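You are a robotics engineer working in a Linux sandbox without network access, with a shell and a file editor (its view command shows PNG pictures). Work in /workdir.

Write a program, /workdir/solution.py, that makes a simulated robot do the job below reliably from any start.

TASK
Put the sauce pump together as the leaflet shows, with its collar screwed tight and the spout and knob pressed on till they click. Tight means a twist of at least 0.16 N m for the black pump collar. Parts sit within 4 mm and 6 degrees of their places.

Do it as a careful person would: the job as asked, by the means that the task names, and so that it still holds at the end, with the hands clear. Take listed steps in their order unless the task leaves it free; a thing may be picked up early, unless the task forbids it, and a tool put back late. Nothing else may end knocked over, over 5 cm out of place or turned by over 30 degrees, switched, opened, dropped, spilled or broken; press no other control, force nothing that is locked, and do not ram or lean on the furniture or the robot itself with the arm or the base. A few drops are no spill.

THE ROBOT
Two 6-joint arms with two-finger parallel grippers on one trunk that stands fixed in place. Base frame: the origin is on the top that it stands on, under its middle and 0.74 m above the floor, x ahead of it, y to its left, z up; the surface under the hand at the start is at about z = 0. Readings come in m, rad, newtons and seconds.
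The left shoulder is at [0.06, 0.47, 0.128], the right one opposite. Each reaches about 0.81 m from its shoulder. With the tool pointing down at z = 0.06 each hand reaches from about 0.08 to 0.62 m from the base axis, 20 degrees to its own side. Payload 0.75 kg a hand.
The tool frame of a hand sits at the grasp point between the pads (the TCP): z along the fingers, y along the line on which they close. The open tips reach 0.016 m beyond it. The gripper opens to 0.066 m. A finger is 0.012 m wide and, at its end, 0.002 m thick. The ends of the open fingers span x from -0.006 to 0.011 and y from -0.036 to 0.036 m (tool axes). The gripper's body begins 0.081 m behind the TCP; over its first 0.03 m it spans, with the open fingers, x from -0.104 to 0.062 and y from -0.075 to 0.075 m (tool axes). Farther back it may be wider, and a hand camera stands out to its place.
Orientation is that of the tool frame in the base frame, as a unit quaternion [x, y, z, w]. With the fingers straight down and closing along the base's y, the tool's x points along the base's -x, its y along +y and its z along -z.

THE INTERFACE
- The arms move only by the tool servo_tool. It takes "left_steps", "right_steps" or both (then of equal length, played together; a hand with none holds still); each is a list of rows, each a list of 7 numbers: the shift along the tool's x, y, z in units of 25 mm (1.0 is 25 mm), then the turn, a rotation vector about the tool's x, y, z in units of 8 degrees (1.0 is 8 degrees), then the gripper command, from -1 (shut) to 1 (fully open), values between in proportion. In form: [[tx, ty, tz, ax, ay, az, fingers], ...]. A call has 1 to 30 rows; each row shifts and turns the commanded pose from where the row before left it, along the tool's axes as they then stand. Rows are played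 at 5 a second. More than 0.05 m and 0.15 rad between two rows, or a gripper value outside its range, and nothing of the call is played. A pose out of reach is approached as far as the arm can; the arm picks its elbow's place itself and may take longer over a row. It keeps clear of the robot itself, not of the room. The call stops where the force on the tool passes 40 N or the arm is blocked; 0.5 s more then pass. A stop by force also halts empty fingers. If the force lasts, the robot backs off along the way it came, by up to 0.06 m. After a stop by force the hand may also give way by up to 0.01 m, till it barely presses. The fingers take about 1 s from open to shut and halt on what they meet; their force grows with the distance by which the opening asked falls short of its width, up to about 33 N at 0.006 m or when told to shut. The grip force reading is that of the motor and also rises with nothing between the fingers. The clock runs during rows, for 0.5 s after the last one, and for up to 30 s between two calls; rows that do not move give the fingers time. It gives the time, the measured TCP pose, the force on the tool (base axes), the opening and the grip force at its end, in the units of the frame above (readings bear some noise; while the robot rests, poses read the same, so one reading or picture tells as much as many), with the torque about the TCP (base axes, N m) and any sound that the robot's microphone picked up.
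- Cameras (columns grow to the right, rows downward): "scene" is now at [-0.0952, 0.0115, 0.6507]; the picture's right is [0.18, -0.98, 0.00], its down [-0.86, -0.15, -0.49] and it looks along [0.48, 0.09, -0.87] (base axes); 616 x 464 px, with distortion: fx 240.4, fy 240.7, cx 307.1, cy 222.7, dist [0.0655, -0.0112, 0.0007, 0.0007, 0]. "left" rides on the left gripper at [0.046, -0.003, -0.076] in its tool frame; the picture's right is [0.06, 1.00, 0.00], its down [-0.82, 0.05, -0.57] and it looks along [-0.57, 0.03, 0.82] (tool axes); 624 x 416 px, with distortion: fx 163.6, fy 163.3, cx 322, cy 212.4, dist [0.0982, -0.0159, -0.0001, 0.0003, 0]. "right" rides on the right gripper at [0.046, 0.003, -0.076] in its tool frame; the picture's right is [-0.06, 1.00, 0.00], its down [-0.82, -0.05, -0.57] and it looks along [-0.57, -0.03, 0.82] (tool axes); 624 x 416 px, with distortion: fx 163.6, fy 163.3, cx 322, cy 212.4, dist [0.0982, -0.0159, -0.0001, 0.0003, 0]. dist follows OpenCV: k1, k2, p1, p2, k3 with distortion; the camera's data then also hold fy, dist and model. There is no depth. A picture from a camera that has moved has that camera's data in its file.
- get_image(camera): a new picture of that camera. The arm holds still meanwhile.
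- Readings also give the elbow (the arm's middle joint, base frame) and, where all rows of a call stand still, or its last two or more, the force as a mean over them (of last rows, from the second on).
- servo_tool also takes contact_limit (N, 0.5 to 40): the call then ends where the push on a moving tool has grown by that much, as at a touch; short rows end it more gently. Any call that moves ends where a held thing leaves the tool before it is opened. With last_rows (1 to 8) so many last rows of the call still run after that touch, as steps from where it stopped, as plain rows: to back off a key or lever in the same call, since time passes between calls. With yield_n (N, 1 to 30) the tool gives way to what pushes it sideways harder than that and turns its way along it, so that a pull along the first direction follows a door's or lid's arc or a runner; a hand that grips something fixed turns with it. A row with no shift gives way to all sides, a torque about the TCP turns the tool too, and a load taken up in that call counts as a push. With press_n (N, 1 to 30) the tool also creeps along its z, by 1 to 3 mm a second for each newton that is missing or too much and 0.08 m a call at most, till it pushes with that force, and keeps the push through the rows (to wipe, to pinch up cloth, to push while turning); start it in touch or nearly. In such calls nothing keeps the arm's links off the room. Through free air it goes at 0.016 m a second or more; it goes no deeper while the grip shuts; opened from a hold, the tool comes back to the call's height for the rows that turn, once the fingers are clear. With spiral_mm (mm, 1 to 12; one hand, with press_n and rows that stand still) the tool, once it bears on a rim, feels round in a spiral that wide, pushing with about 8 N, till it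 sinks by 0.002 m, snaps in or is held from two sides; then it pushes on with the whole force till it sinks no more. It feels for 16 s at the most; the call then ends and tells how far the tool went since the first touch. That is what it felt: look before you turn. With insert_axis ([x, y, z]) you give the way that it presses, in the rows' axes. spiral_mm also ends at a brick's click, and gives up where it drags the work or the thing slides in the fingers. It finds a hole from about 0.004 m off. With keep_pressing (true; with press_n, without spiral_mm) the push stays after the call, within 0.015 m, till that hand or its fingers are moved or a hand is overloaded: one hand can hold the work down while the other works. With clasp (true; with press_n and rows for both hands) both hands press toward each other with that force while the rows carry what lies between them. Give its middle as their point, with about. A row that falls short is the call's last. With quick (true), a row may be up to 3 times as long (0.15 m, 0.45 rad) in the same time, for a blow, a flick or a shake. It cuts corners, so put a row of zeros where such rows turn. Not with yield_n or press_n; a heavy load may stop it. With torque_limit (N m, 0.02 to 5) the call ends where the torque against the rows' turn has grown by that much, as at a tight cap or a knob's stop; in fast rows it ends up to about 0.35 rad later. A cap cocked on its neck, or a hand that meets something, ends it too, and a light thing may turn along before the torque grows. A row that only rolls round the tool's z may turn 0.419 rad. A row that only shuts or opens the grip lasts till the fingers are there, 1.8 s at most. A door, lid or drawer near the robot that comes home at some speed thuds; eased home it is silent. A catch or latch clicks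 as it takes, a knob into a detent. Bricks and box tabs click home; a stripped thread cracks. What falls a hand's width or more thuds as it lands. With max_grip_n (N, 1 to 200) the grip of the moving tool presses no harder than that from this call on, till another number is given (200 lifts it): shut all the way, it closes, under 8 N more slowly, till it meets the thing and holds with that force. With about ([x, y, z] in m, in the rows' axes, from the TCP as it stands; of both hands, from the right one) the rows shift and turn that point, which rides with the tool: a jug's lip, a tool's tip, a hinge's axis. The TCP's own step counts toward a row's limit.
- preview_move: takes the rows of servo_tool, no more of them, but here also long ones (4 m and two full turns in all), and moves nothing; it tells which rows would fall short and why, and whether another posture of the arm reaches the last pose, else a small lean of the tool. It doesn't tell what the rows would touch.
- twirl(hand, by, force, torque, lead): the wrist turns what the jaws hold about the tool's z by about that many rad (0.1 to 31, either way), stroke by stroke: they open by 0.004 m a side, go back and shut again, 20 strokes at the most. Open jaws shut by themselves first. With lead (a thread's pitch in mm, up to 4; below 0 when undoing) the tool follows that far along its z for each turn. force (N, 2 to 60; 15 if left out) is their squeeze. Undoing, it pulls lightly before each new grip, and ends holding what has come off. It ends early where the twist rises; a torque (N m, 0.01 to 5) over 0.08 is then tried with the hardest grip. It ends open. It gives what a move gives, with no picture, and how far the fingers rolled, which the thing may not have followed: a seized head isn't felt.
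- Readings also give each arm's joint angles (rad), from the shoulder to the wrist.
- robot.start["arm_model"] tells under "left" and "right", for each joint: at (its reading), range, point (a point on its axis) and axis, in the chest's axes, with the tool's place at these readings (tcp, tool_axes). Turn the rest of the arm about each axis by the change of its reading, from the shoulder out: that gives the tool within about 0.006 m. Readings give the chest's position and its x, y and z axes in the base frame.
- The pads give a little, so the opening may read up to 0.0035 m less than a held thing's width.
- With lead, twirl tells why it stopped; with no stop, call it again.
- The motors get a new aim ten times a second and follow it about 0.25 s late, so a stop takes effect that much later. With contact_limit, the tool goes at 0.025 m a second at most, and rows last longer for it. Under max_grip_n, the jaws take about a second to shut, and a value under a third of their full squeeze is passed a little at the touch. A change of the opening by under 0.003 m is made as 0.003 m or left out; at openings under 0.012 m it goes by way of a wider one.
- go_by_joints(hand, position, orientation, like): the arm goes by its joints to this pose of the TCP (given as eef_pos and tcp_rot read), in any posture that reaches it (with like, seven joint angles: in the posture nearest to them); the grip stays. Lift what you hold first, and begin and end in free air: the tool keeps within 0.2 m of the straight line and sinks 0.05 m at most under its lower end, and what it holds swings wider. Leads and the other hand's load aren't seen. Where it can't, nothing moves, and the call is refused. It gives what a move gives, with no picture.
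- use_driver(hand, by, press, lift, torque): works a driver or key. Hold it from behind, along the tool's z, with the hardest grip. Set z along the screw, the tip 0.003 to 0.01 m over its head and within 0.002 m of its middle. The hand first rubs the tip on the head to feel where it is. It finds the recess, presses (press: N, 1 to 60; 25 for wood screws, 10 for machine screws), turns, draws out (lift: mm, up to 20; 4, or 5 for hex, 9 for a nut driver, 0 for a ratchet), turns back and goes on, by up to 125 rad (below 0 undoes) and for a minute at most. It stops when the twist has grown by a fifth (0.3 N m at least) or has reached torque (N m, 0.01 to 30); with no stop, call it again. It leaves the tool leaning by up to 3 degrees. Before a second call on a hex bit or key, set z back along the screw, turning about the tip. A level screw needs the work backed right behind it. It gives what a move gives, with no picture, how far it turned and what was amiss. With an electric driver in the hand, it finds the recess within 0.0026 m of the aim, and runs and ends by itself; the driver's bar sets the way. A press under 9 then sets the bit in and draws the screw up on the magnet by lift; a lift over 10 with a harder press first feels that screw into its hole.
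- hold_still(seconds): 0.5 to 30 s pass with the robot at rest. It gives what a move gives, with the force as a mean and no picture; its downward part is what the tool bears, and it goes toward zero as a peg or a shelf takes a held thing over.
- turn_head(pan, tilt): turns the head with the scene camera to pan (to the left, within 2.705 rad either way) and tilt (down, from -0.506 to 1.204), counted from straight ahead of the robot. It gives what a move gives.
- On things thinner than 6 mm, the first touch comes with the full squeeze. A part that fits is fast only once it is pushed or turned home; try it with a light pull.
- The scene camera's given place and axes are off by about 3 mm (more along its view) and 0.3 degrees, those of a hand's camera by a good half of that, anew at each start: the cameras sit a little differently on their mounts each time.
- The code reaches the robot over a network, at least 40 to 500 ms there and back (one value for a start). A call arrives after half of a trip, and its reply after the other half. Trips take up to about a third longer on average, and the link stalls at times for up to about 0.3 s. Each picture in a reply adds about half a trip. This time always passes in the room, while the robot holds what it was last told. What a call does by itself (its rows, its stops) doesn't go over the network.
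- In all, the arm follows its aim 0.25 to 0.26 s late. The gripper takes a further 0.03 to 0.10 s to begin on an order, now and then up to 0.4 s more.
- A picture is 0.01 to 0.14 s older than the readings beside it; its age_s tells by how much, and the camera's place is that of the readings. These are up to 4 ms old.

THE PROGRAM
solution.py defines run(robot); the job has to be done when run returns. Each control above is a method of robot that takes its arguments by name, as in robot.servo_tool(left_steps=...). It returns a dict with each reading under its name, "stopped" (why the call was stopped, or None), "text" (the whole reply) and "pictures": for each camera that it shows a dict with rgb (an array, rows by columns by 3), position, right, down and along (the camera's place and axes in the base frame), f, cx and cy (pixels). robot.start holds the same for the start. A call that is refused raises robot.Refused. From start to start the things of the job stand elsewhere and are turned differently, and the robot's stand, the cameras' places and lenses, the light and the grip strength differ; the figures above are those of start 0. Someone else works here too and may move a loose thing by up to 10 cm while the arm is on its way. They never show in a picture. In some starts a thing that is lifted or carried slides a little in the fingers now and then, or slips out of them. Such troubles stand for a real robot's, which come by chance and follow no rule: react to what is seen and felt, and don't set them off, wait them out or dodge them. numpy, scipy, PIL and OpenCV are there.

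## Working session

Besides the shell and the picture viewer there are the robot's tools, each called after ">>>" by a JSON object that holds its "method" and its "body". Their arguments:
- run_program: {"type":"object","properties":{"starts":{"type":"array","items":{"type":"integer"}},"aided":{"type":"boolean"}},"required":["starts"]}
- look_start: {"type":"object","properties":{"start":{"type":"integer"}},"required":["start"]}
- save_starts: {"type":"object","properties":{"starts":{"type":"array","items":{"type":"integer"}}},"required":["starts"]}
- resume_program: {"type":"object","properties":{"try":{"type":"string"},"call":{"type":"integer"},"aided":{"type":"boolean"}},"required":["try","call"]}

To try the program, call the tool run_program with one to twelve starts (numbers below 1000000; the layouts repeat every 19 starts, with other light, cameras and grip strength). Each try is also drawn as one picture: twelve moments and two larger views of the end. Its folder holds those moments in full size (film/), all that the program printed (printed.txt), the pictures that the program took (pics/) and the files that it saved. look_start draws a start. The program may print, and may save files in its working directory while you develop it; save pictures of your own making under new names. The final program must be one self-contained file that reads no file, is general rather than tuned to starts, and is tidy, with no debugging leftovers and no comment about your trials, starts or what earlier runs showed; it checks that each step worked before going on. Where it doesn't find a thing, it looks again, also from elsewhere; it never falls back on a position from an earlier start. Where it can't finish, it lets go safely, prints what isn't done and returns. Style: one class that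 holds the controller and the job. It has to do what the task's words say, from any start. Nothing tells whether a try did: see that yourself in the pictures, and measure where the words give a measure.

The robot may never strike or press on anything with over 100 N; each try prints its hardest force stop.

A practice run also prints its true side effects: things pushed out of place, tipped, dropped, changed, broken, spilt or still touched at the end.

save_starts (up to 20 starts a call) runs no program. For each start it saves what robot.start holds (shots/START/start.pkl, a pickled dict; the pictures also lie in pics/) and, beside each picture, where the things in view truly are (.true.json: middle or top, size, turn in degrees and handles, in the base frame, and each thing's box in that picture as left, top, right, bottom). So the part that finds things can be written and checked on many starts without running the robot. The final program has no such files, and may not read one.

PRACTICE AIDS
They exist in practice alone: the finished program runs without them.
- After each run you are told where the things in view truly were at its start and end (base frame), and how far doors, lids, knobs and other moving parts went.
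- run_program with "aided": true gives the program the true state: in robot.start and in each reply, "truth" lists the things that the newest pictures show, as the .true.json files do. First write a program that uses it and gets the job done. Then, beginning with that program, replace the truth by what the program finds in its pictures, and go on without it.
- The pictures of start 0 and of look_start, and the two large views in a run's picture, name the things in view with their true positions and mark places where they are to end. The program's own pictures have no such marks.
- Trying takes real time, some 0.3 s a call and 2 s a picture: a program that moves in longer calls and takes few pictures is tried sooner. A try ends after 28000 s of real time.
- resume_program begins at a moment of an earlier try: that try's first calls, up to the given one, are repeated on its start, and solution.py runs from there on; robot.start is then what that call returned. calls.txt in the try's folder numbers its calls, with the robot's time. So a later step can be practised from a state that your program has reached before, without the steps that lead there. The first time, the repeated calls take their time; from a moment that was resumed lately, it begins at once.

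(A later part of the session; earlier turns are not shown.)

```bash
cd /workdir && cat src/h_steps.py
```

```text
    # ---------------------------------------------------------------------------------- seeking

    def missing(self):
        return [name for name in SOUGHT if self.merits[name] < CERTAIN and name not in self.traces]

    def seek(self, view):
        for name in self.missing():
            self.find(view, name)

    def survey(self):
        """Finds everything, and lets both hands look round so that their errors become known."""
        for hand in SIDE:
            self.park(hand)
        for pan, tilt in GAZES:
            if self.missing():
                self.note(self.robot.turn_head(pan=pan, tilt=tilt))
                self.seek(self.look("scene"))
        self.note(self.robot.turn_head(pan=GAZES[0][0], tilt=GAZES[0][1]))
        for hand, side in SIDE.items():
            for x, y, z, heading, tilt in LOOKOUTS:
                self.travel(hand, frame((x, side * y, z), pointing(side * heading * DEG, tilt * DEG)))
                view = self.look(hand)
                self.seek(view)
                for name in TWO_FACED:
                    if name in self.known():
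                        self.turn_round(view, name)
            self.park(hand)
        return True

    def hunt(self, name):
        """Seeks a lost thing, however it may lie, till pictures from several sides agree on it."""
        trace, views, leads, near = self.traces.setdefault(name, frame((0.3, 0, 0))), [], [], WORKTOP
        for hand in SIDE:
            self.park(hand)
        view = self.news(self.look("scene"), name)
        for eye in PAST_EYES:
            if views:
                hopes = [lead.middle for lead in leads if lead.merit > (SURE if lead.shown < 3 else LIKELY)]
                chances = [np.r_[self.random.normal(trace[:2, 3], 0.03 * len(views)), 0.02] for _ in range(10)]
                place, hand, tool = self.vantage(hopes + chances, views)
                self.grips[hand] = FULL_OPENING
                self.park(OTHER[hand])
                self.travel(hand, tool)
                view, near = self.news(self.look(hand), name), (*place[:2], 0.2)
            # The picture keeps the place that its camera had.
            self.put(eye, view.eye, np.eye(4), spread(0, 0))
            self.attach(eye, None)
            view.eye = eye
            views.append(view)
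            leads = self.ranked(views, name, leads + self.leads(views, name, near))
            best, second = (leads + 2 * [Bag(merit=0, shown=0)])[:2]
            if best.shown > 2 and best.merit > max(LIKELY, second.merit + 0.04):
                break
        if best.shown < 2 or best.merit < FOUND:
            raise Trouble(f"the {name} was not found")
        self.restore(best.outcome)
        self.merits[name] = best.merit

    def muster(self, *needed):
        """Makes sure that the places of these things are known, and that what is still loose on the pump has stayed."""
        view = self.look("scene")
        for name in ("lid", "plunger"):
            if name in self.done and "tightening" not in self.done and view.verdicts.get(name, 1) < LIKELY:
                self.lose(name)
                raise Trouble(f"the {name} has left its place")
        self.review(view)
        for name in needed:
            if name not in self.known():
                self.hunt(self.root(name))
            if name in PARTS and self.parents[name] is None:
                self.ground(name)

    def review(self, view, but=()):
        """Follows the things on the table that a picture shows to have been moved."""
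        for name in self.known():
            if self.parents[name] is None and name not in but and self.support(name, view) < AMISS:
                self.doubt(name)
                self.find(view, name)

    def sight(self, hand, *names, least=AMISS):
        """Looks at these things and at what carries them. The head checks what the hand's camera cannot confirm."""
        watched = list(dict.fromkeys(thing for name in names for thing in (self.root(name), name)))
        view = self.look(hand, *watched)
        self.review(view, watched)
        supports = [self.support(name, view) for name in watched]
        if np.isnan(supports[0]) or np.any(np.less(supports, least)):
            other = self.look("scene", *watched)
            supports = [self.support(name, view, other) for name in watched]
        for name, support in zip(watched, supports):
            if (support < (least if name == names[-1] else AMISS)
                    and (self.parents[name] is None or self.family(name) == [name])):
                if self.parents[name] in SIDE:
                    self.cov = self.loosened(name)
                else:
                    self.lose(name)
                raise Trouble(f"the {name} is not where it was expected")
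        return view

    def check_lid(self, view):
        """Has the lid fitted anew if a close picture shows that it has been tipped."""
        kept, freed = (self.fitted(view, self.known(), cov) for cov in (self.cov, self.loosened("lid", TIPPING)))
        if freed.score > kept.score + 8 and lean_of(self.located("lid", self.state + freed.step)[0]) > 5 * DEG:
            self.accept(freed)
            self.done.discard("lid")

    # ------------------------------------------------------------------------------------ steps

    def approach(self, hand, name, grasp, least=AMISS):
        """Brings the open fingers round a part, looking on the way.
        The first look must bear the part out this well, and the later ones nearly as well as the first."""
        self.holds[hand] = hold_of(name, grasp)
        self.grips[hand] = self.holds[hand].opening
        planned = self.pose(name) @ grasp

        def tool(back):
            return self.pose(name) @ grasp @ frame(-back * UP)

        def check():
            view = self.sight(hand, name, least=least)
            if np.linalg.norm((tool(0) - planned)[:3, 3]) > 0.015:
                raise Trouble(f"the {name} lies too far from where its grasp was planned")
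            return self.support(name, view)

        self.park(OTHER[hand])
        self.travel(hand, tool(STANDOFF))
        least = max(AMISS, check() - 0.15)
        self.slide(hand, tool(0.028))
        check()
        self.slide(hand, tool(0.006))
        for _ in range(3):
            self.slide(hand, tool(0))
            check()
            if np.linalg.norm((tool(0) - self.pose(hand))[:3, 3]) < 0.002:
                break

    def close_on(self, hand, name):
        if not -0.006 < self.squeeze(hand, 0) - self.holds[hand].width < 0.003:
            self.blunder(hand)
            self.blunder(name)
            self.lose(name)
            raise Trouble(f"the fingers missed the {name}")

    def let_go(self, hand):
        self.relax(hand)
        self.squeeze(hand, min(self.readings[hand + "_gripper_width"] + FINGER_ROOM, FULL_OPENING))
        self.slide(hand, self.pose(hand) @ frame(-STANDOFF * UP), start=self.pose(hand))

    def raise_hand(self, hand, by):
        """Lifts the tool straight up, as far as the arm can."""
        start = self.pose(hand)
        for share in (1, 0.75, 0.5, 0.25):
            path = self.straight(hand, start, shifted(start, share * by * UP))
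            if path:
                self.glide(hand, path, 0.04, False)
                break

    def pick(self, name, way):
        """Grips a part and lifts it. If it slides far in the fingers, it is put back."""
        hand, parent = way.hand, self.parents[name]
        self.approach(hand, name, way.grasp, max(AMISS, LIKELY - 0.03 * (self.attempts[self.step] - 1)))
        self.close_on(hand, name)
        before, pads = self.pose(name), mapped(self.pose(hand, name), PAD)
        self.attach(name, hand)
        self.cov = self.loosened(name, spread((1, 2, 0.7), (1.5, 1.5, 2)))
        if name not in self.clicked:
            if parent == PARTS[name].base:
                # What sits askew on the pump is set straight before it is drawn off.
                place = np.r_[(self.pose(parent) @ PARTS[name].seat)[:2, 3], before[2, 3] + 0.008]
                straight = frame(place, turn(2, yaw_of(before)))
                self.slide(hand, straight @ self.pose(hand, name), 0.02, self.pose(hand))
            self.raise_hand(hand, way.lift)
        self.look(hand, name)
        if np.linalg.norm(mapped(self.pose(hand, name), PAD) - pads) > 0.011:
            self.slide(hand, shifted(self.pose(hand), (before - self.pose(name))[2, 3] * UP), 0.02, self.pose(hand))
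            self.put(name, parent, inverse(self.pose(parent)) @ before, SETTLE / 2)
            self.let_go(hand)
            raise Trouble(f"the {name} has slid too far in the fingers")

    def seat_of(self, name, goal, level=0.0):
        """A part's pose at this height over its goal. The lid's lip has to meet the well, however the body stands."""
        lip = name == "lid" and goal.base and level < 0.013
        base = self.pose("well") @ self.anchors["body"] if lip else self.pose(goal.base)
        return shifted(base @ goal.anchor, level * UP)

    def sits(self, name, goal, leeway=0.003):
        """Whether a part is in its place, as far as is known. On the table, it is enough that it is down."""
        seat, model = self.seat_of(name, goal), SHAPES[name]
        if goal.base is None:
            return (self.pose(name) - seat)[2, 3] < 0.012
        off = inverse(seat) @ self.pose(name)
        misses = [abs(yaw_of(off)) * model.radius * bool(model.period) / 1.5]
        if name not in self.clicked:
            misses += [np.linalg.norm(off[:2, 3]) / 2, off[2, 3] / np.clip(goal.gates[-1] / 0.006, 1, 2),
                       lean_of(off) * model.radius]
        return max(misses) < leeway

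    def seated(self, name):
        return self.parents[name] == PARTS[name].base and any(self.sits(name, seat, 0.004) for seat in self.seats(name))

    def lower(self, name, goal):
        """Carries a held part over its place and lowers it till it is in, with a look before each gate.
        Where it catches, it is stirred, or lifted and aimed anew."""
        hand, gates, planned = goal.hand, list(goal.gates), self.pose(name, goal.hand)

        def check():
            self.sight(hand, goal.base or name, name)
            if np.linalg.norm(untwist(inverse(planned) @ self.pose(name, hand)) / spread(8, 8)) > 1:
                raise Trouble(f"the {name} has slid in the fingers")

        def tool(level):
            return self.seat_of(name, goal, level) @ self.pose(hand, name)

        def height():
            return (self.pose(name) - self.seat_of(name, goal))[2, 3]

        level, catches = gates[0] + 0.015, 0
        self.park(OTHER[hand])
        self.travel(hand, tool(gates[0] + HOVER))
        check()
        # The hand's camera tells little of a slide along its own line of sight.
        self.look("scene", name)
        self.slide(hand, tool(level))
        aim = tool(level)
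        while name not in self.clicked:
            if gates and level < gates[0] + 0.008:
                del gates[0]
                check()
                for _ in range(4):
                    if np.linalg.norm((self.pose(name) - self.seat_of(name, goal, level))[:2, 3]) > 0.0006:
                        self.trace(hand, [aim, aim := tool(level)], 0.02)
                        self.steer(hand, tool(level))
            before, level = height(), level - 0.004
            self.trace(hand, [aim, aim := tool(level)], 0.02)
            sunk = before - height()
            self.steer(hand, tool(level if sunk > 0.003 else height()))
            push = self.readings[hand + "_contact_force"][2]
            if goal.base is None and (height() < 0.002 or push > 12 and self.sits(name, goal)):
                break
            # The arm itself may stick for a step, so a stall counts after two, unless at the seat or with a push.
            borne = height() < 0.003 or push > 6
            if height() > -0.006 and height() - level < (0.011 if sunk > 0.0015 else 0.003 if borne else 0.007):
                continue
            self.look(hand, name)
            if (height() > -0.006 or goal.base is None) and self.sits(name, goal):
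                break
            catches += 1
            if catches > 6 or height() < -0.006:
                self.blunder(hand)
                raise Trouble(f"the {name} does not go into its place")
            if catches % 2 and height() > 0.002:
                wiggle = 1.5 * DEG * bool(SHAPES[name].period)
                aim = self.stir(hand, aim, self.pose(name), 0.003 + 0.0004 * catches, wiggle)
                level = height() - 0.001
            else:
                level = height() + 0.011
                gates.insert(0, level - 0.011)
                self.trace(hand, [aim, aim := tool(level)], 0.02)
            self.jostle()

    def jostle(self):
        """Allows for the little that work on the pump moves the well, and the body in it."""
        for name, play in PLAY.items():
            if name in self.family("well"):
                self.cov = self.loosened(name, play)

    def press(self, name):
        """Presses on a part with shut fingers (a grip would slip), harder and harder, till it clicks."""
        hand, touch = self.touch(name)

        def tool(above):
            return shifted(self.pose(name) @ touch, above * UP)

        self.park(OTHER[hand])
        self.grips[hand] = 0
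        self.travel(hand, tool(HOVER))
        self.sight(hand, name)
        for above in (0.01, 0.006, 0.003):
            self.slide(hand, tool(above), 0.02)
        aim = tool(0)
        for force in range(6, 59, 4):
            self.bear(hand, force, aim)
            off = (tool(0) - self.pose(hand))[:3, 3]
            if name in self.clicked or self.readings[hand + "_contact_force"][2] > 32 or off[2] > 0.005:
                break
            aim = shifted(aim, off * [0.7, 0.7, 0])
        self.relax(hand)
        self.raise_hand(hand, 0.03)
        self.jostle()
        self.squeeze(hand, FULL_OPENING)
        self.sight(hand, name)

    def deliver(self, name, goals):
        """Takes a held part to the best of the goals, and lets go of it there."""
        goal = self.chosen(name, goals)
        hand, top = goal.hand, self.seat_of(name, goal, goal.gates[0] + HOVER)[2, 3]
        try:
            if name in self.clicked:
                # It is on already, and is only turned.
                true = self.pose(name) @ frame(axes=turn(2, -yaw_of(self.pose(name, goal.base))))
                self.slide(hand, true @ self.pose(hand, name), 0.02, self.pose(hand))
            else:
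                self.lower(name, goal)
        except Trouble:
            if self.held(hand) and name not in self.clicked:
                self.raise_hand(hand, max(0, top - self.pose(name)[2, 3]))
            raise
        self.put(name, goal.base, goal.anchor, spread(0.7, (0.7, 0.7, 1.5)) if goal.base else SETTLE / 2)
        self.jostle()
        self.let_go(hand)
        view = self.sight(hand, name)
        if name == "plunger" and goal.base:
            self.check_lid(view)

    def empty_hands(self, but=None):
        for name in filter(None, map(self.held, SIDE)):
            if name != but:
                self.deliver(name, self.seats(name) if name in self.clicked else self.stopovers(name))

    def set_down(self, hand):
        """The last resort: lowers a held part till it bears on something, and lets go of it."""
        if self.held(hand):
            aim = self.pose(hand)
            while (self.pose(hand) - aim)[2, 3] < 0.008:
                self.trace(hand, [aim, aim := shifted(aim, -0.005 * UP)], 0.03)
            self.attach(self.held(hand), None)
            self.let_go(hand)

    def fit(self, name):
        """Takes a part to its seat, or to a stopover on the way, and tells whether it is home."""
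        self.empty_hands(name)
        self.muster("well", name)
        if not self.seated(name):
            goals = self.seats(name) if name in self.clicked else self.goals(name)
            if self.parents[name] not in SIDE:
                self.pick(name, self.chosen(name, goals))
            self.deliver(name, goals)
        if name in SNAPPING and name not in self.clicked and self.seated(name):
            self.press(name)
        return self.seated(name) and (name in self.clicked or name not in SNAPPING)

    def screw(self):
        """Turns the collar down its thread, stroke by stroke, and tells whether it is tight and home."""
        self.muster("well")
        hand, grasps = self.stroke()
        self.approach(hand, "collar", grasps[0])
        turned, bottom = 0.0, PARTS["collar"].seat[2, 3] - THREAD_LENGTH
        while turned < 1.5 * THREAD_LENGTH / THREAD_LEAD:
            self.close_on(hand, "collar")
            tools = [shifted(self.pose("collar") @ grasp, -THREAD_LEAD * STROKE_STEP * count * UP)
                     for count, grasp in enumerate(grasps)]
            count, tight = 0, False
            while count < len(tools) - 1 and not tight:
                # The steps are short once the twist begins to rise.
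                steps = 1 if self.twist_on(hand) > 0.17 else 5
                self.trace(hand, tools[count:count + steps + 1], 0.1)
                count, tight = min(count + steps, len(tools) - 1), self.twist_on(hand) > TIGHT
            turned += count * STROKE_STEP
            sunk = min(THREAD_LEAD * count * STROKE_STEP, self.anchors["collar"][2, 3] - bottom)
            self.anchors["collar"] = shifted(self.anchors["collar"], -sunk * UP)
            self.cov = self.loosened("collar", spread((0.1, 0.1, 0.5), 0.1))
            self.jostle()
            if tight:
                break
            self.squeeze(hand, self.holds[hand].opening)
            self.trace(hand, [self.pose("collar") @ grasp for grasp in grasps[::-1]], 0.2, True)
            self.sight(hand, "collar")
            self.slide(hand, self.pose("collar") @ grasps[0])
        self.let_go(hand)
        self.sight(hand, "collar")
        return tight and self.pose("collar", "body")[2, 3] < bottom + 0.0035

    def back_off(self):
        """After a setback, empty hands open and rise out of the work."""
        for hand in SIDE:
            if not self.held(hand):
                if not self.grips[hand]:
                    self.let_go(hand)
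                if self.pose(hand)[2, 3] < 0.22:
                    self.raise_hand(hand, 0.06)

    def attempt(self, step, *arguments):
        """Runs a step; after a setback the hands back off."""
        try:
            return step(*arguments)
        except (Trouble, self.robot.Refused, np.linalg.LinAlgError) as trouble:
            print("Setback:", trouble)
            if step != self.back_off:
                self.attempt(self.back_off)
            return False

    def assemble(self):
        while (left := [step for step in STEPS if step not in self.done]) and self.attempts[left[0]] < ATTEMPTS:
            step = self.step = left[0]
            self.attempts[step] += 1
            if self.attempt(*{"survey": [self.survey], "tightening": [self.screw]}.get(step, [self.fit, step])):
                self.done.add(step)
        self.attempt(self.empty_hands)
        for hand in SIDE:
            self.attempt(self.set_down, hand)
            self.attempt(self.park, hand)
        print("Not done: " + ", ".join(left) if left else "The pump is assembled.")


def run(robot):
    PumpFitter(robot).assemble()
```

```bash
cd /workdir && cat src/f_motion.py src/g_plan.py
```

```text
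    # ----------------------------------------------------------------------------------- motion

    def play(self, hand, aims):
        """Sends the motors' aim through these poses, five a second."""
        poses = [self.aims[hand]]
        for aim in aims:
            step = (untwist(inverse(poses[-1]) @ aim) / spread(48, 8.4)).reshape(2, 3)
            count = int(np.linalg.norm(step, axis=1).max()) + 1
            poses += [between(poses[-1], aim, (row + 1) / count) for row in range(count)]
        rows = [[*(untwist(inverse(a) @ b) / spread(25, 8)).tolist(), float(2 * self.grips[hand] / FULL_OPENING - 1)]
                for a, b in zip(poses, poses[1:])]
        for first in range(0, len(rows), 30):
            reply = self.robot.servo_tool(**{hand + "_steps": rows[first:first + 30]})
            self.aims[hand] = poses[min(first + 30, len(rows))]
            self.note(reply)
            if reply["stopped"] or "out of reach" in reply["text"]:
                self.lose_aim(hand)
            if reply["stopped"]:
                break
        return reply

    def aim_for(self, hand, joints, force=None):
        """The aim that holds the joints at these angles against sag and friction, pressing down with a force (N).
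        The friction turns round wherever a joint's way does."""
        wish = joints + self.trims[hand]
        if force is None:
            self.ways[hand] = np.clip(self.ways[hand] + (wish - self.wishes[hand]) / 0.0015, -1, 1)
        self.wishes[hand] = wish
        return chain(hand, wish + servo_offset(hand, joints, self.load(hand) - (force or 0) / 9.81, self.ways[hand]))[0]

    def lose_aim(self, hand):
        """After the robot has moved the aim by itself, it is known only roughly."""
        self.astray.add(hand)
        self.ways[hand][:] = self.trims[hand][:] = 0
        self.wishes[hand] = self.joints[hand]
        self.aims[hand] = self.aim_for(hand, self.joints[hand])

    def regain_aim(self, hand):
        """Sets the aim outright, where the tool hangs in free air."""
        self.lose_aim(hand)
        aim = self.aims[hand]
        self.note(self.robot.go_by_joints(hand=hand, position=aim[:3, 3].tolist(),
                                          orientation=Rotation.from_matrix(aim[:3, :3]).as_quat().tolist(),
                                          like=np.insert(self.joints[hand], 2, 0).tolist()))
        self.astray.discard(hand)

    def glide(self, hand, path, speed, free=True):
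        """Moves through joint angles, aiming ahead by the sag and friction. In free air, the miss trims the aim."""
        path = np.array(path)
        tools = [chain(hand, joints)[0] for joints in path]
        steps = np.array([untwist(inverse(a) @ b) for a, b in zip(tools, tools[1:])])
        turning = min(0.45, 4.5 * speed)
        times = np.r_[0, np.cumsum(np.max([np.linalg.norm(steps[:, :3], axis=1) / speed,
                                           np.linalg.norm(steps[:, 3:], axis=1) / turning,
                                           np.abs(np.diff(path, axis=0)).max(1) / 0.6], axis=0))]
        shares = np.linspace(0, 1, int(5 * times[-1]) + 3)
        shares = (shares - np.sin(2 * np.pi * shares) / (4 * np.pi)) * times[-1]
        path = np.array([np.interp(shares, times, column) for column in path.T]).T
        aims = [self.aim_for(hand, joints) for joints in path[1:]]
        reply = self.play(hand, aims + aims[-1:])
        miss, push = np.linalg.norm((tools[-1] - self.read_pose(hand))[:3, 3]), reply[hand + "_contact_force"][2]
        if free and (reply["stopped"] or miss > 0.018 or push > 25):
            self.blunder(hand)
            self.lose_aim(hand)
            raise Trouble(f"the {hand} arm was held up on its way")
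        if free and push < 10:
            self.trims[hand] += np.clip(path[-1] - self.joints[hand], -0.02, 0.02)
        return reply

    def straight(self, hand, start, end):
        """Joint angles along a straight move of the tool, or None where it leaves the arm's reach."""
        step = untwist(inverse(start) @ end)
        count = int(max(np.linalg.norm(step[:3]) / 0.01, np.linalg.norm(step[3:]) / 0.08)) + 2
        path = [self.joints_for(hand, start @ twist(step * share), 0.04) for share in np.linspace(0, 1, count)]
        if any(joints is None for joints in path) or np.abs(np.diff(path, axis=0)).max() > 0.5:
            return None
        return path

    def slide(self, hand, tool, speed=0.04, start=None):
        """Moves the tool straight to a pose; through free air, unless it goes on from an earlier goal (start)."""
        path = self.straight(hand, self.pose(hand) if start is None else start, tool)
        if path is None:
            raise Trouble(f"a pose is out of the {hand} arm's reach")
        return self.glide(hand, path, speed, start is None)

    def steer(self, hand, tool):
        """Trims the aim by a share of what the tool lies off this pose."""
        joints = self.joints_for(hand, tool, 0.1)
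        if joints is not None:
            self.trims[hand] += 0.45 * np.clip(joints - self.joints[hand], -0.01, 0.01)

    def stir(self, hand, start, part, radius, wiggle):
        """Moves a part that bears on a rim round in a level spiral, turning it to and fro, till it drops in.
        It goes on from an earlier goal (start) with a lighter push, and gives the goal at which it ends."""
        top = self.pose(hand)[2, 3]
        tool = shifted(start, (top - start[2, 3] - 0.003) * UP)
        self.trace(hand, [start, tool], 0.02)
        for half in range(6):
            angles = (half + np.linspace(0, 1, 13)) * np.pi
            moves = [frame(radius * angle / (6 * np.pi) * turn(2, angle)[:, 0], turn(2, wiggle * np.sin(2.5 * angle)))
                     for angle in angles]
            tools = [frame(part[:3, 3]) @ move @ frame(-part[:3, 3]) @ tool for move in moves]
            self.trace(hand, tools, 0.007)
            if top - self.pose(hand)[2, 3] > 0.0018:
                break
        self.trace(hand, [tools[-1], tool], 0.007)
        return tool

    def trace(self, hand, tools, speed, free=False):
        """Moves through poses that lie close together."""
        path = [self.joints_for(hand, tool, 0.06) for tool in tools]
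        if any(joints is None for joints in path):
            raise Trouble(f"a pose is out of the {hand} arm's reach")
        return self.glide(hand, path, speed, free)

    def bear(self, hand, force, tool=None):
        """Presses straight down with this force (N), at a pose or where the tool stands."""
        aim = self.aim_for(hand, self.joints[hand] if tool is None else self.joints_for(hand, tool, 0.1), force)
        return self.play(hand, [between(self.aims[hand], aim, share) for share in (0.25, 0.5, 0.75, 1, 1, 1)])

    def relax(self, hand):
        """Takes the push off the tool and the strain off the joints, so that the hand does not sink once it is free."""
        self.ways[hand][:] = 0
        self.bear(hand, 0)

    def twist_on(self, hand):
        """The twist (N m) against a clockwise turn about the vertical, from the wrist's last motor."""
        axis = self.read_pose(hand)[:3, 2]
        return np.dot(self.readings[hand + "_torque"], axis) / axis[2]

    def room(self, hand, path, opening=None, carried=None, but=()):
        """The least gap between an arm, with what it carries (name, pose in the tool), and the rest, along a path."""
        rows = []
        for joints in path:
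            balls = self.balls(hand, joints, opening)
            if carried:
                skin = mapped(self.true_tool(hand, joints)[0] @ carried[1], SHAPES[carried[0]].skin)
                balls = np.vstack([balls, np.c_[skin, np.zeros(len(skin))]])
            rows.append(balls)
        balls = np.vstack(rows)
        gaps = self.gap(balls[:, :3], (*but, carried and carried[0]))
        if None not in but:
            gaps = np.minimum(gaps, balls[:, 2])
        return (gaps - balls[:, 3]).reshape(len(rows), -1).min(1)

    def travel(self, hand, tool):
        """Goes to a pose by a way that keeps clear of everything."""
        if hand in self.astray:
            self.regain_aim(hand)
        name, start, goal = self.held(hand), self.joints[hand], self.joints_for(hand, tool, 0.04)
        if goal is None:
            raise Trouble(f"a pose is out of the {hand} arm's reach")
        carried = name and (name, self.pose(name, hand))
        opening = max(self.grips[hand], self.readings[hand + "_gripper_width"])
        ends = self.room(hand, [start, goal], opening, carried)

        def raised(pose, by, back):
            return self.straight(hand, pose, shifted(pose, by * UP - back * pose[:3, 2])) if by + back else []

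        def ways():
            lifts = [(0, 0), (0.04, 0), (0, 0.04), (0.09, 0), (0.05, 0.05), (0.16, 0), (0.1, 0.08)]
            outs, ins = ([(sum(lift), path) for lift in lifts for path in [raised(pose, *lift)] if path is not None]
                         for pose in (self.pose(hand), tool))
            pairs = sorted(((a + b, out, into[::-1]) for a, out in outs for b, into in ins), key=lambda pair: pair[0])
            for _, out, into in pairs:
                yield [start, *out, *into, goal]
            for _ in range(150):
                _, out, into = pairs[self.random.integers(len(pairs))]
                via = (start + goal) / 2 + self.random.normal([0, -0.25, 0, 0, -0.1, 0], [0.4, 0.3, 0.3, 0.3, 0.3, 0.6])
                yield [start, *out, np.clip(via, LOWEST, HIGHEST), *into, goal]

        best = (np.inf, None)
        for count, way in enumerate(ways()):
            path = [start] + [joints for a, b in zip(way, way[1:])
                              for joints in np.linspace(a, b, int(np.abs(b - a).max() / 0.05) + 2)[1:]]
            tools = np.array([self.true_tool(hand, joints)[0] for joints in path])
            wanted = np.min([gap - 0.001 + 0.15 * np.linalg.norm((tools - end)[:, :3, 3], axis=1)
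                             for gap, end in zip(ends, tools[[0, -1]])], axis=0).clip(None, 0.03)
            shortfall = ((wanted - self.room(hand, path, opening, carried)) / (wanted.clip(0) + 0.004)).max()
            if name:
                # A part that is carried aslant may swing in the fingers.
                leans = [lean_of(tool @ carried[1]) for tool in tools]
                shortfall = max(shortfall, min(0.8, (max(leans) - max(leans[0], leans[-1]) - 10 * DEG) / (25 * DEG)))
            best = min(best, (shortfall, path), key=lambda pair: pair[0])
            if best[0] < min(0.05 + 0.01 * count, 0.5):
                break
        if best[0] > 0.85:
            raise Trouble(f"no clear way was found for the {hand} arm")
        self.glide(hand, best[1], 0.1 if name else 0.14)

    def squeeze(self, hand, opening):
        """Sets the fingers, and gives the opening that they come to."""
        self.grips[hand] = opening
        self.play(hand, [self.aims[hand]] * 7)
        return self.readings[hand + "_gripper_width"]

    def park(self, hand):
        """Takes a hand out of the way of the other, and out of the scene camera's view."""
        rest = frame((0.26, 0.5 * SIDE[hand], 0.33), pointing(0, 0))
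        if np.linalg.norm(self.pose(hand)[:3, 3] - rest[:3, 3]) > 0.05:
            self.travel(hand, rest)

    # --------------------------------------------------------------------------------- planning

    def reach_cost(self, hand, tool, lift, opening=0.0):
        """How awkward it is to work at a pose, to rise from it and to back away from it (inf: impossible)."""
        if tool[2, 2] > 0.2 or (over_table := (hand_balls(tool, opening) @ [0, 0, 1, -1]).min()) < -0.001:
            return np.inf
        costs = []
        for pose in (tool, shifted(tool, lift * UP), tool @ frame(-STANDOFF * UP)):
            joints = self.joints_for(hand, pose)
            if joints is None:
                return np.inf
            near_limits = (1 - np.minimum(joints - LOWEST, HIGHEST - joints) / [0.3, 0.3, 0.4, 0.5, 0.3, 0.3]).clip(0)
            costs.append((near_limits ** 2).sum() + joints ** 2 @ [0, 0, 0, 0.2, 0, 0.02])
        return max(costs) + max(0, 1 - over_table / 0.003) + 2 * self.blundered(hand, tool, 3)

    def crowding_cost(self, hand, tool, lift, name, pose, own):
        """How near the arm comes to other things when it works on a part at this pose (inf: it would touch)."""
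        hold, carried = hold_of(name, inverse(pose) @ tool), (name, inverse(tool) @ pose)
        path = [self.joints_for(hand, shifted(tool, by * UP)) for by in (0, lift / 2, lift)]
        path += [self.joints_for(hand, tool @ frame(-by * UP)) for by in (STANDOFF / 2, STANDOFF)]
        if (any(joints is None for joints in path) or self.room(hand, path, hold.opening, but=[name]).min() < -0.001
                or self.room(hand, path[:1], hold.width + 0.004, but=[name])[0] < -0.001):
            return np.inf
        gap = min(self.room(hand, path, hold.opening, but=[name, *own, None]).min(),
                  self.room(hand, path[2:3], hold.opening, carried, but=[*own, None])[0] + 0.01)
        return 2 * max(0, 1 - gap / 0.03) ** 2

    def placing(self, name, hand, grasp, goals):
        """The best of the goals for a part in this grasp, which matters less for a stopover.
        A round part may be spun at will."""
        bases = {goal.base: self.pose(goal.base) for goal in goals}
        style, opening = grasp_cost(name, grasp), hold_of(name, grasp).opening
        options = [(self.reach_cost(hand, bases[goal.base] @ anchor @ grasp, goal.gates[0] + HOVER, opening)
                    + goal.cost + (style if goal.base else min(style, 1 + 0.1 * style)), goal, anchor)
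                   for goal in goals for spin in ([0] if SHAPES[name].period else HEADINGS)
                   for anchor in [goal.anchor @ frame(axes=turn(2, spin))]]
        best = Bag(cost=np.inf)
        for cost, goal, anchor in sorted(options, key=lambda option: option[0]):
            if cost < best.cost:
                pose = bases[goal.base] @ anchor
                cost += self.crowding_cost(hand, pose @ grasp, goal.gates[0] + HOVER, name, pose,
                                           self.family("well") if goal.base else [])
            if cost < best.cost:
                best = Bag(**{**vars(goal), "cost": cost, "anchor": anchor, "hand": hand})
        return best

    def picking(self, name, parent, start, goals, placings):
        """The best hand and grasp to take a part from a pose to one of the goals, whose costs are kept in placings."""
        spec, own = PARTS[name], self.family(self.root(parent)) if parent else []
        lift, least = spec.gates[0] + HOVER if parent == spec.base else spec.lift, min(goal.cost for goal in goals)
        options = [(self.reach_cost(hand, start @ grasp.pose, lift, grasp.opening), hand, grasp)
                   for grasp in (off_table(grasp, start) for grasp in grasps_of(name)) for hand in SIDE]
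        best = Bag(cost=np.inf)
        for cost, hand, grasp in sorted(options, key=lambda option: option[0] + option[2].style):
            if cost + least + min(grasp.style, 1 + 0.1 * grasp.style) >= best.cost:
                continue
            if (hand, grasp.key) not in placings:
                placings[hand, grasp.key] = self.placing(name, hand, grasp.pose, goals).cost
            cost += placings[hand, grasp.key]
            if cost < best.cost:
                cost += self.crowding_cost(hand, start @ grasp.pose, lift, name, start, own)
            if cost < best.cost:
                best = Bag(cost=cost, hand=hand, grasp=grasp.pose, lift=lift)
        return best

    def plan(self, name, goals):
        """The best way to take a part to one of the goals; or, if it is held, the best goal."""
        parent = self.parents[name]
        if parent in SIDE:
            return self.placing(name, parent, self.pose(parent, name), goals)
        return self.picking(name, parent, self.pose(name), goals, {})

    def touch(self, name):
        """The hand that can best press on a part's top with its fingertips, and its pose in the part's frame."""
        pose = self.pose(name)
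        options = [(self.reach_cost(hand, pose @ touch, HOVER) + 3 * (tilt - 15 * DEG) ** 2
                    + 0.1 * np.linalg.norm(untwist(inverse(self.pose(hand)) @ pose @ touch)), hand, touch)
                   for heading in HEADINGS for tilt in np.arange(1, 6) * 7.5 * DEG for hand in SIDE
                   for touch in [frame(SNAPPING[name] * UP, pointing(heading, tilt)) @ frame(-FINGERTIP)]]
        for cost, hand, touch in sorted(options, key=lambda option: option[0]):
            if cost + self.crowding_cost(hand, pose @ touch, HOVER, name, pose, self.family("well")) < np.inf:
                return hand, touch
        raise Trouble(f"neither hand can press on the {name}")

    def vantage(self, places, views):
        """The first of these places that a hand's camera can see from above, and otherwise than in these views,
        with that hand and its pose. It keeps well over other things, since what is lost may lie on them."""
        hands = [hand for hand in SIDE if not self.held(hand)]
        for place in places:
            eyes = np.array([self.pose(view.eye)[:3, 3] - place for view in views])
            eyes /= np.linalg.norm(eyes, axis=1)[:, None]
            options = []
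            for hand, heading, tilt, distance in product(hands, HEADINGS, (-0.4, -0.2, 0), (0.22, 0.27, 0.33)):
                ray = pointing(heading, tilt) @ turn(1, -42 * DEG) @ UP
                eye = place - distance * ray
                tool = frame(eye, pointing(heading, tilt)) @ frame(-self.anchors[EYES[hand]][:3, 3])
                cost = self.reach_cost(hand, tool, 0) + 6 * distance + 2 * max((eyes @ -ray).max(), 0.7)
                if cost < np.inf and tool[2, 3] > 0.16:
                    options.append((cost + 20 * max(0, 0.1 - self.gap(tool[None, :3, 3])[0]), hand, tool, eye))
            for _, hand, tool, eye in sorted(options, key=lambda option: option[0]):
                in_view = self.gap(np.linspace(place, eye, 40)[6:]).min() > 0
                if in_view and self.room(hand, [self.joints_for(hand, tool)])[0] > 0.025:
                    return place, hand, tool
        raise Trouble("neither hand can look there")

    def stroke(self):
        """The hand and the run of grasps that turn the collar clockwise best."""
        pose, hold, best = self.pose("collar"), PARTS["collar"].holds[0], (-np.inf, None, None)
        for hand in SIDE:
            for tilt in np.arange(0, 31, 6) * DEG:
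                run = []
                for heading in np.arange(540, 0, -15) * DEG:
                    tool = pose @ grasp_of(hold, heading, tilt)
                    cost = self.reach_cost(hand, tool, 0) + 0.5 * tilt
                    if cost < np.inf:
                        cost += self.crowding_cost(hand, tool, 0, "collar", pose, self.family("well"))
                    joints = self.joints_for(hand, tool)
                    if cost == np.inf or run and np.abs(joints - run[-1][2]).max() > 0.5:
                        run = []
                    if cost < np.inf:
                        run = run[-14:] + [(heading, cost, joints)]
                    for first in range(len(run) - 2):
                        merit = np.log(run[first][0] - heading) - 2 * max(cost for _, cost, _ in run[first:])
                        if merit > best[0]:
                            best = (merit, hand, [grasp_of(hold, angle, tilt)
                                                  for angle in np.arange(run[first][0], heading - DEG, -STROKE_STEP)])
        if best[1] is None:
            raise Trouble("neither hand can turn the collar")
        return best[1:]

    def seats(self, name):
        """Where a part belongs. The well takes the body either way round."""
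        spec = PARTS[name]
        return [Bag(base=spec.base, anchor=frame(axes=turn(2, yaw)) @ spec.seat, gates=spec.gates, cost=0)
                for yaw in ((0, np.pi) if name == "body" else (0,))]

    def later_cost(self, anchor):
        """How awkward the later steps will be, if the body goes into the well this way round."""
        saved = self.snapshot()
        self.put("body", "well", anchor, spread(0, 0))
        barrel = mapped(self.pose("body"), PARTS["body"].holds[0].place)
        cost = 10 * max(0, min(np.linalg.norm((barrel - place)[:2]) for place in SHOULDER.values()) - 0.48)
        for name, spec in list(PARTS.items())[1:]:
            if name in self.known():
                cost += min(self.plan(name, self.seats(name)).cost, 2 * AWKWARD)
            self.put(name, spec.base, spec.seat, spread(0, 0))
        self.restore(saved)
        return cost

    def stopovers(self, name, rest=np.eye(4)):
        """Free places on the table where a part can be set down, resting in this way."""
        spots = np.mgrid[0.14:0.4:0.02, -0.3:0.31:0.02, :1].reshape(3, -1).T
        goals = []
        for yaw in HEADINGS[::3] if SHAPES[name].period or abs(rest[2, 2]) < 0.99 else [0]:
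            pose = frame(axes=turn(2, yaw)) @ rest
            skin = mapped(pose, SHAPES[name].skin)
            gaps = self.gap((spots[:, None] + skin).reshape(-1, 3), [name])
            free = spots[gaps.reshape(len(spots), -1).min(1) > 0.035]
            for centre in (self.pose(name)[:3, 3], (0.2, 0, 0), (0.25, 0.25, 0), (0.25, -0.25, 0)) if len(free) else ():
                anchor = shifted(pose, free[np.argmin(np.linalg.norm(free - centre, axis=1))])
                goals.append(Bag(base=None, anchor=anchor, gates=[0.004], cost=0))
        return goals

    def goals(self, name):
        """The seats of a part and, as long as the way is awkward, stopovers at which it is ever less upright.
        With each attempt, a stopover has to promise more."""
        goals, toll = self.seats(name), 0.7 * AWKWARD * self.attempts[name]
        if name == "body":
            later = [self.later_cost(seat.anchor) for seat in goals]
            for seat, cost in zip(goals, later):
                seat.cost = cost - min(later)
        for count, rest in enumerate(SHAPES[name].rests):
            if self.plan(name, goals).cost < AWKWARD * (1 + 6 * count):
                break
            stopovers, placings = self.stopovers(name, rest), {}
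            for goal in stopovers:
                goal.cost = self.picking(name, None, goal.anchor, goals, placings).cost + toll
            goals += [goal for goal in stopovers if goal.cost < np.inf]
        return goals

    def chosen(self, name, goals):
        """The best way to one of the goals. Failing all, a held part is laid down with the fingers pointing down."""
        way, parent = self.plan(name, goals), self.parents[name]
        if way.cost == np.inf and parent in SIDE and name not in self.clicked:
            pose = frame(axes=pointing(0, 0)) @ self.pose(name, parent)
            lowest = min(mapped(pose, SHAPES[name].skin)[:, 2].min(), -FINGERTIP[2])
            way = self.plan(name, self.stopovers(name, frame((pose[2, 3] - lowest) * UP, pose[:3, :3])))
        if way.cost == np.inf:
            if parent is None:
                self.lose(name)
            raise Trouble(f"neither hand can take the {name} to its place")
        return way
```

```bash
cd /workdir && cat dev/lk.py dev/dbg.py dev/x2.py dev/build.sh; sed -n 1,140p src/b_shapes.py | head -5; grep -n "def hand_balls" -A32 src/b_shapes.py
```

```text
import sys,glob,pickle,importlib
sys.path.insert(0,'/workdir/dev')
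exec(open('/workdir/dev/core.py').read()); exec(open('/workdir/dev/tools.py').read())
from sheet import sheet as tile
class Replay:
    def __init__(s,r): s.r=r
    def get_image(s,camera): return s.r
def load(run,n,cls=None):
    b,c,w,r=pickle.load(open('%s/look%03d.pkl'%(run,n),'rb'))
    s=(cls or PumpFitter).__new__(cls or PumpFitter); vars(s).update(b); s.robot=Replay(r); vars(s).setdefault('step',None); pad(s); return s,c,w,r
def looks(run): return sorted(int(f.split('look')[-1][:-4]) for f in glob.glob(run+'/look*.pkl'))
def crop(s,v,name,k=5,size=500,marks=True):
    P=mapped(inverse(s.pose(v.eye))@s.pose(name),SHAPES[name].skin); u=pixels(v,P); c=(u.min(0)+u.max(0))/2; k=min(k*2,size*0.85/max(np.ptp(u,axis=0)))
    M=np.array([[k,0,size/2-k*c[0]],[0,k,size/2-k*c[1]]]); im=cv2.warpAffine(v.rgb.astype(np.uint8),M,(size,size),flags=cv2.INTER_CUBIC)
    if marks:
        m=s.marks(v,[name],s.state)
        if len(m.points):
            for p in s.projected(v,m,s.state).places: cv2.circle(im,tuple(int(a) for a in np.round((M@[*p,1])*8)),10,(0,255,0),-1,cv2.LINE_AA,3)
    return im

import functools, traceback
class Tap:
    """passes calls on to the robot and logs them"""
    def __init__(s,robot): s.r=robot; s.start=robot.start; s.Refused=robot.Refused; s.n=0; s.f=open('log.txt','w'); s.truth={}; s.depth=0; s.t=0
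    def say(s,*a): print('%3d %5.0f %s'%(s.n,s.t,' '*s.depth),*a,file=s.f,flush=True)
    def __getattr__(s,k):
        def call(**kw):
            o=getattr(s.r,k)(**kw); s.n+=1; s.t=o.get('time_s',s.t); s.last=o
            extra=[l for l in o.get('text','').split('\n') if l.strip() and not l.startswith(('left_','right_','time_s','chest','head pan')) and 'joints allow' not in l]
            if k!='get_image' and (o.get('stopped') or extra): s.say('>>',k,o.get('stopped'),' / '.join(extra)[:500])
            return o
        return call
def brief(a):
    if isinstance(a,(str,int)): return str(a)
    if isinstance(a,float): return '%.4g'%a
    if isinstance(a,np.ndarray) and a.shape==(4,4): return '[%s y%.0f l%.1f]'%(' '.join('%.1f'%v for v in a[:3,3]/MM),yaw_of(a)/DEG,lean_of(a)/DEG)
    if isinstance(a,Bag): return '{'+' '.join('%s=%s'%(k,'h%.0f t%.0f x%.0f z%.1f'%(np.arctan2(-v[0,1],v[1,1])/DEG,np.arctan2(-v[2,0],-v[2,2])/DEG,mapped(v,PAD)[0]/MM,mapped(v,PAD)[2]/MM) if k=='grasp' else brief(v)) for k,v in vars(a).items() if k in('cost','hand','grasp','merit','shown','pose','base') or k=='anchor' and getattr(a,'base',1) is None)+'}'
    if isinstance(a,list) and a and hasattr(a[0],'shown'): return ' '.join(map(brief,a[:3]))
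    if a is None or isinstance(a,(bool,np.bool_)): return str(a)
    return '.'
QUIET=set('relax blundered rummage possible candidates weigh leads news picking listen seated judged refitted attempt empty_hands home support seat_of jostle chosen review snapshot restore placing steer read_pose note follow held load known family true_tool joints_for located pose put attach loosened shoot balls in_sight marks projected guesses refined fitted accept hue verdicts sightings gap play aim_for lose_aim straight room grasp reach_cost crowding_cost seats look glide trace bear slide sight seek squeeze root missing twist_on muster close_on'.split())
class Dbg(PumpFitter):
    def __init__(s,robot):
        super().__init__(Tap(robot)); s.say=s.robot.say
    def look(s,camera,*watched):
        before=s.dump(); v=super().look(camera,*watched); n=s.robot.n; tr=s.robot.last.get('truth',[])
        pickle.dump((before,camera,watched,s.robot.last),open('look%03d.pkl'%n,'wb'))
        cv2.imwrite('o%03d.jpg'%n,overlay(s,v)[:,:,::-1],[1,88])
        e=truth_error(s,tr); ref=e.get('well',np.zeros(5))*[1,1,0,0,0]
        s.say('look',camera,' '.join('%s:%.2f'%kv for kv in v.verdicts.items()),'| err',show({k:a-ref for k,a in e.items() if k in watched and k!='well'}))
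        for k in watched:
            p=s.parents.get(k)
            if p in SIDE: s.say('   in hand',k,'grip pt',np.round(mapped(s.pose(k,p),s.holds[p].place)/MM,1),'axis',np.round(s.pose(k,p)[:3,2],3),'world',brief(s.pose(k)))
            elif p: s.say('   on',p,k,brief(s.pose(k,p)))
        return v
    def dump(s):
        import copy
        return copy.deepcopy({k:({a:b for a,b in v.items() if a not in('pictures','truth')} if k=='readings' else v) for k,v in vars(s).items() if k not in('robot','say','album','rng')})
    def glide(s,hand,path,speed,free=True):
        r=super().glide(hand,path,speed,free); a=chain(hand,path[-1])[0]; b=s.read_pose(hand)
        s.say('glide' if free else 'push ',hand,'z %.1f'%(s.pose(hand)[2,3]/MM),'err',np.round((b[:3,3]-a[:3,3])/MM,1),'%.1f'%(np.linalg.norm(untwist(inverse(a)@b)[3:])/DEG),'F',np.array(r[hand+'_contact_force']),'w %.1f'%(r[hand+'_gripper_width']/MM),'T %.2f'%s.twist_on(hand)); return r
    def bear(s,hand,force,tool=None):
        r=super().bear(hand,force,tool); s.say('bear',force,brief(s.pose(hand)),'F',np.array(r[hand+'_contact_force']),'T',np.array(r[hand+'_torque']),'w %.1f'%(r[hand+'_gripper_width']/MM),[(NAMES[t['name']],t['centre'],t['tilt']) for t in r.get('truth',[]) if NAMES[t['name']] in ('plunger',s.step)]); return r
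    def play(s,hand,aims):
        r=super().play(hand,aims); pickle.dump((s.robot.n,hand,s.aims[hand],s.joints[hand],r[hand+'_contact_force'],r[hand+'_torque'],s.load(hand),hand in s.astray,s.ways[hand].copy(),s.trims[hand].copy(),s.grips[hand]),open('motor.pkl','ab')); return r
    def squeeze(s,hand,*a,**k):
        w=super().squeeze(hand,*a,**k); s.say('squeeze',hand,*map(brief,a),'-> %.1f'%(w/MM),s.readings[hand+'_gripper_force']); return w
def wrap(name):
    f=getattr(PumpFitter,name)
    def g(s,*a,**k):
        s.say(name,*map(brief,a)); s.robot.depth+=1; t=time.process_time()
        if s.robot.depth<=4 and name not in('plan','sits','later_cost','stopovers','find','ranked'): pickle.dump(s.dump(),open('state%03d.pkl'%s.robot.n,'wb'))
        try: r=f(s,*a,**k)
        except Exception as e: s.robot.depth-=1; s.say('!!',name,repr(e)); raise
        s.robot.depth-=1
        if r is not None: s.say('=',name,brief(r),'%.1fs'%(time.process_time()-t))
        return r
    setattr(Dbg,name,g)
for _n,_f in list(vars(PumpFitter).items()):
    if callable(_f) and not isinstance(_f,staticmethod) and not _n.startswith('_') and _n not in QUIET: wrap(_n)
def resumed(robot,path):
    s=Dbg.__new__(Dbg); d=pickle.load(open(path,'rb')); vars(s).update(d[0] if isinstance(d,tuple) else d); vars(s).setdefault('step',None); vars(s).setdefault('blunders',{n:[] for n in (*SIDE,*THINGS)}); pad(s); s.robot=Tap(robot); s.say=s.robot.say; s.robot.n=int(path[-7:-4]); return s

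def run(robot):
    s=Dbg(robot)
    try: s.assemble()
    except Exception as e: s.say(traceback.format_exc()); print('CRASH',repr(e))
    s.say('END',[(NAMES[t['name']],t['centre'],t['yaw'],t['tilt']) for t in s.robot.last.get('truth',[])])
#!/bin/bash
# build.sh [extra files]: concatenates src (+ extras) into solution.py; dev/core.py is always the plain build
cd /workdir
cat src/*.py > dev/core.py
cat src/*.py "$@" > solution.py
python3 -c "import ast;ast.parse(open('/workdir/solution.py').read())"
# --------------------------------------------------------------------------------------- shapes

BARREL_X, RISER_X = -31, 31


212:def hand_balls(tool, opening):
213-    """Balls that enclose the fingers and the hand."""
214-    finger = FINGER_BALLS + [0, opening / 2, 0, 0]
215-    balls = np.vstack([finger, finger * [1, -1, 1, 1], HAND_BALLS])
216-    return np.c_[mapped(tool, balls[:, :3]), balls[:, 3]]
217-
218-
219-def arm_balls(hand, joints):
220-    """Balls that enclose the arm above the hand."""
221-    shoulder, elbow, wrist = chain(hand, joints)[1][1:4]
222-    links = np.vstack([np.linspace(wrist, elbow, 8), np.linspace(elbow, shoulder, 7)[1:5]])
223-    return np.c_[links, [0.045, 0.045, 0.04, 0.03, 0.03, 0.035, 0.045, 0.05] + [0.05] * 4]
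224-
225-
226-# ------------------------------------------------------------------------------------- pictures
227-
228-COVERED, STALE = 1, 2
229-
230-
231-def picture(camera, data):
232-    """A picture with what the edge and colour tests need, and the camera's pose as it is read.
233-    Its mask marks the pixels that the hand covers, and those whose edges are stale and do not count."""
234-    rgb = data["rgb"].astype(np.float32)
235-    left, _, right = np.linalg.svd(np.c_[data["right"], data["down"], data["along"]])
236-    return Bag(eye=camera + " eye", read=frame(data["position"], left @ right), rgb=rgb, tones=16 * np.sqrt(rgb + 6),
237-               focal=(float(data["f"]), float(data.get("fy", data["f"]))),
238-               centre=(float(data["cx"]), float(data["cy"])), lens=[float(k) for k in data.get("dist", np.zeros(5))],
239-               mask=np.zeros(rgb.shape[:2], np.uint8), balls=np.zeros((0, 4)), maps={})
240-
241-
242-def pixels(view, points):
243-    """Where points in the camera's frame show in the picture."""
244-    flat = points[..., :2] / np.maximum(points[..., 2:], 0.002)
```

```bash
cd /workdir && ls -d runs/*/ | sed 's/_start.*//' | sort | uniq -c | tail -22; for d in runs/0[3-5]*_start*; do [ -f $d/log.txt ] && echo $d; done | sed 's/_start.*//' | uniq -c; cat dev/tools.py; sed -n 190,212p src/b_shapes.py
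```

```text
      8 runs/037
      1 runs/038
      1 runs/039
      1 runs/040
      1 runs/041
      6 runs/042
      6 runs/043
      6 runs/044
      3 runs/045
     12 runs/046
      1 runs/047
      1 runs/048
      1 runs/049
      1 runs/050
      1 runs/051
      1 runs/052
      1 runs/053
      1 runs/054
      1 runs/055
      1 runs/056
      1 runs/057
     12 runs/058
      6 runs/031
      8 runs/032
      4 runs/033
      4 runs/034
      8 runs/037
      1 runs/038
      6 runs/042
      6 runs/043
      6 runs/044
      3 runs/045
      1 runs/047
     12 runs/058
# ---- practice only
import pickle, time, json
np.set_printoptions(precision=4, suppress=True, linewidth=200)
NAMES={'steel sauce well':'well','pump body':'body','pump lid':'lid','pump plunger':'plunger','black pump collar':'collar','pump spout':'spout','red pump knob':'knob','pump parts holder':'holder','leaflet':'leaflet'}
CENTRE={'well':(0,0,.0475),'body':(0,0,.057),'lid':(0,0,.012),'plunger':(0,0,.072),'collar':(0,0,.01),'spout':(.0375,0,.015),'knob':(0,0,.014),'holder':(0,0,.026),'leaflet':(0,0,.1325)}
def truth_error(s,things,names=None):
    out={}
    for t in things:
        n=NAMES.get(t['name'])
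        if n in s.known() and (names is None or n in names):
            T=s.pose(n); p=SHAPES[n].period
            dy=(yaw_of(T)-t['yaw']*DEG+p/2)%p-p/2 if p else 0
            out[n]=np.r_[(mapped(T,np.array(CENTRE[n]))-t['centre'])/MM,dy/DEG,lean_of(T)/DEG-t['tilt']]
    return out
def show(e): return ' '.join('%s(%s)'%(n,' '.join('%.1f'%a for a in v)) for n,v in e.items())
def overlay(s,view,k=2,names=None):
    im=cv2.resize(view.rgb.astype(np.uint8),None,fx=k,fy=k,interpolation=cv2.INTER_CUBIC)
    names=names or s.known()
    if not names: return im
    m=s.marks(view,names,s.state)
    if len(m.points):
        p=s.projected(view,m,s.state); v=getattr(view,'verdicts',{})
        for u,o in zip(p.places,m.owners):
            q=v.get(names[o]); col=(0,255,255) if q is None else (0,255,0) if q>SURE else (255,0,255)
            cv2.circle(im,tuple(int(a) for a in np.round(((u+.5)*k-.5)*8)),8,col,-1,cv2.LINE_AA,3)
    return im
def pad(s):
    vars(s).setdefault('album',[]); vars(s).setdefault('holds',{}); vars(s).setdefault('attempts',dict.fromkeys(STEPS,1))
    if PAST_EYES[0] in s.slots: return
    n=len(s.state); m=n+6*len(PAST_EYES)
    for k,e in enumerate(PAST_EYES): s.slots[e]=slice(n+6*k,n+6*k+6)
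    s.state=np.r_[s.state,np.zeros(m-n)]; c=np.zeros((m,m)); c[:n,:n]=s.cov; s.cov=c
    s.traces={k:frame(v) for k,v in s.traces.items()}
def wrapped(angle): return (angle + np.pi) % (2 * np.pi) - np.pi

# The +y finger with the jaws shut, in the tool frame: its blade and its knuckle as convex hulls,
# and the edges of it that the hand's camera sees against the table.
FINGER_HULLS = [
    np.array([(7, 0, 16.5), (-3, 0, 16.5), (7, 2, 16.5), (-19, 6.8, -58), (18.5, 5.6, -38),
              (18, 24, -42), (-19, 24, -58)]) * MM,
    np.array([(x, y, z) for y in (6.3, 24.5) for x, z in
              ((18.5, -39), (25, -44), (28, -49), (28, -56), (19, -78), (-15, -60), (-15, -85))]) * MM]
FINGER_EDGES = np.array([((7, 0.36, 16.5), (-3, 0.36, 16.5)), ((-3.5, 0.94, 14), (-14, 2.05, -35)),
                         ((8.23, 2.6, 15), (12.94, 11, -7))])
SHAPES.update(dict.fromkeys(SIDE, shape(
    lines=[(line + [0, FULL_OPENING / 2 / MM, 0]) * [1, side, 1] for line in FINGER_EDGES for side in (-1, 1)])))
# Balls (x, y, z, radius) that enclose a finger, and the rest of the hand.
FINGER_BALLS = np.array([(x, y, z, radius) for z, y, radius, xs in (
    (15, 1.2, 1.5, (-3, 2, 7)), (8, 2.5, 2.5, (-3, 2, 7)), (0, 4, 3.5, (-4, 2, 8)), (-10, 6.5, 5, (-4, 8)),
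    (-22, 9.5, 7, (-5, 9)), (-36, 13, 9, (-6, 11)), (-52, 16, 11, (-8, 5, 18)), (-70, 16, 12, (-8, 12)))
    for x in xs]) * MM
HAND_BALLS = np.array([(x, y, -97, 18) for x in (-18, 18) for y in (-60, -30, 0, 30, 60)]
                      + [(48, 0, -80, 15), (-50, 0, -112, 24), (-80, 0, -106, 27), (0, 0, -135, 38),
                         (0, 0, -175, 40)]) * MM


def hand_balls(tool, opening):
```

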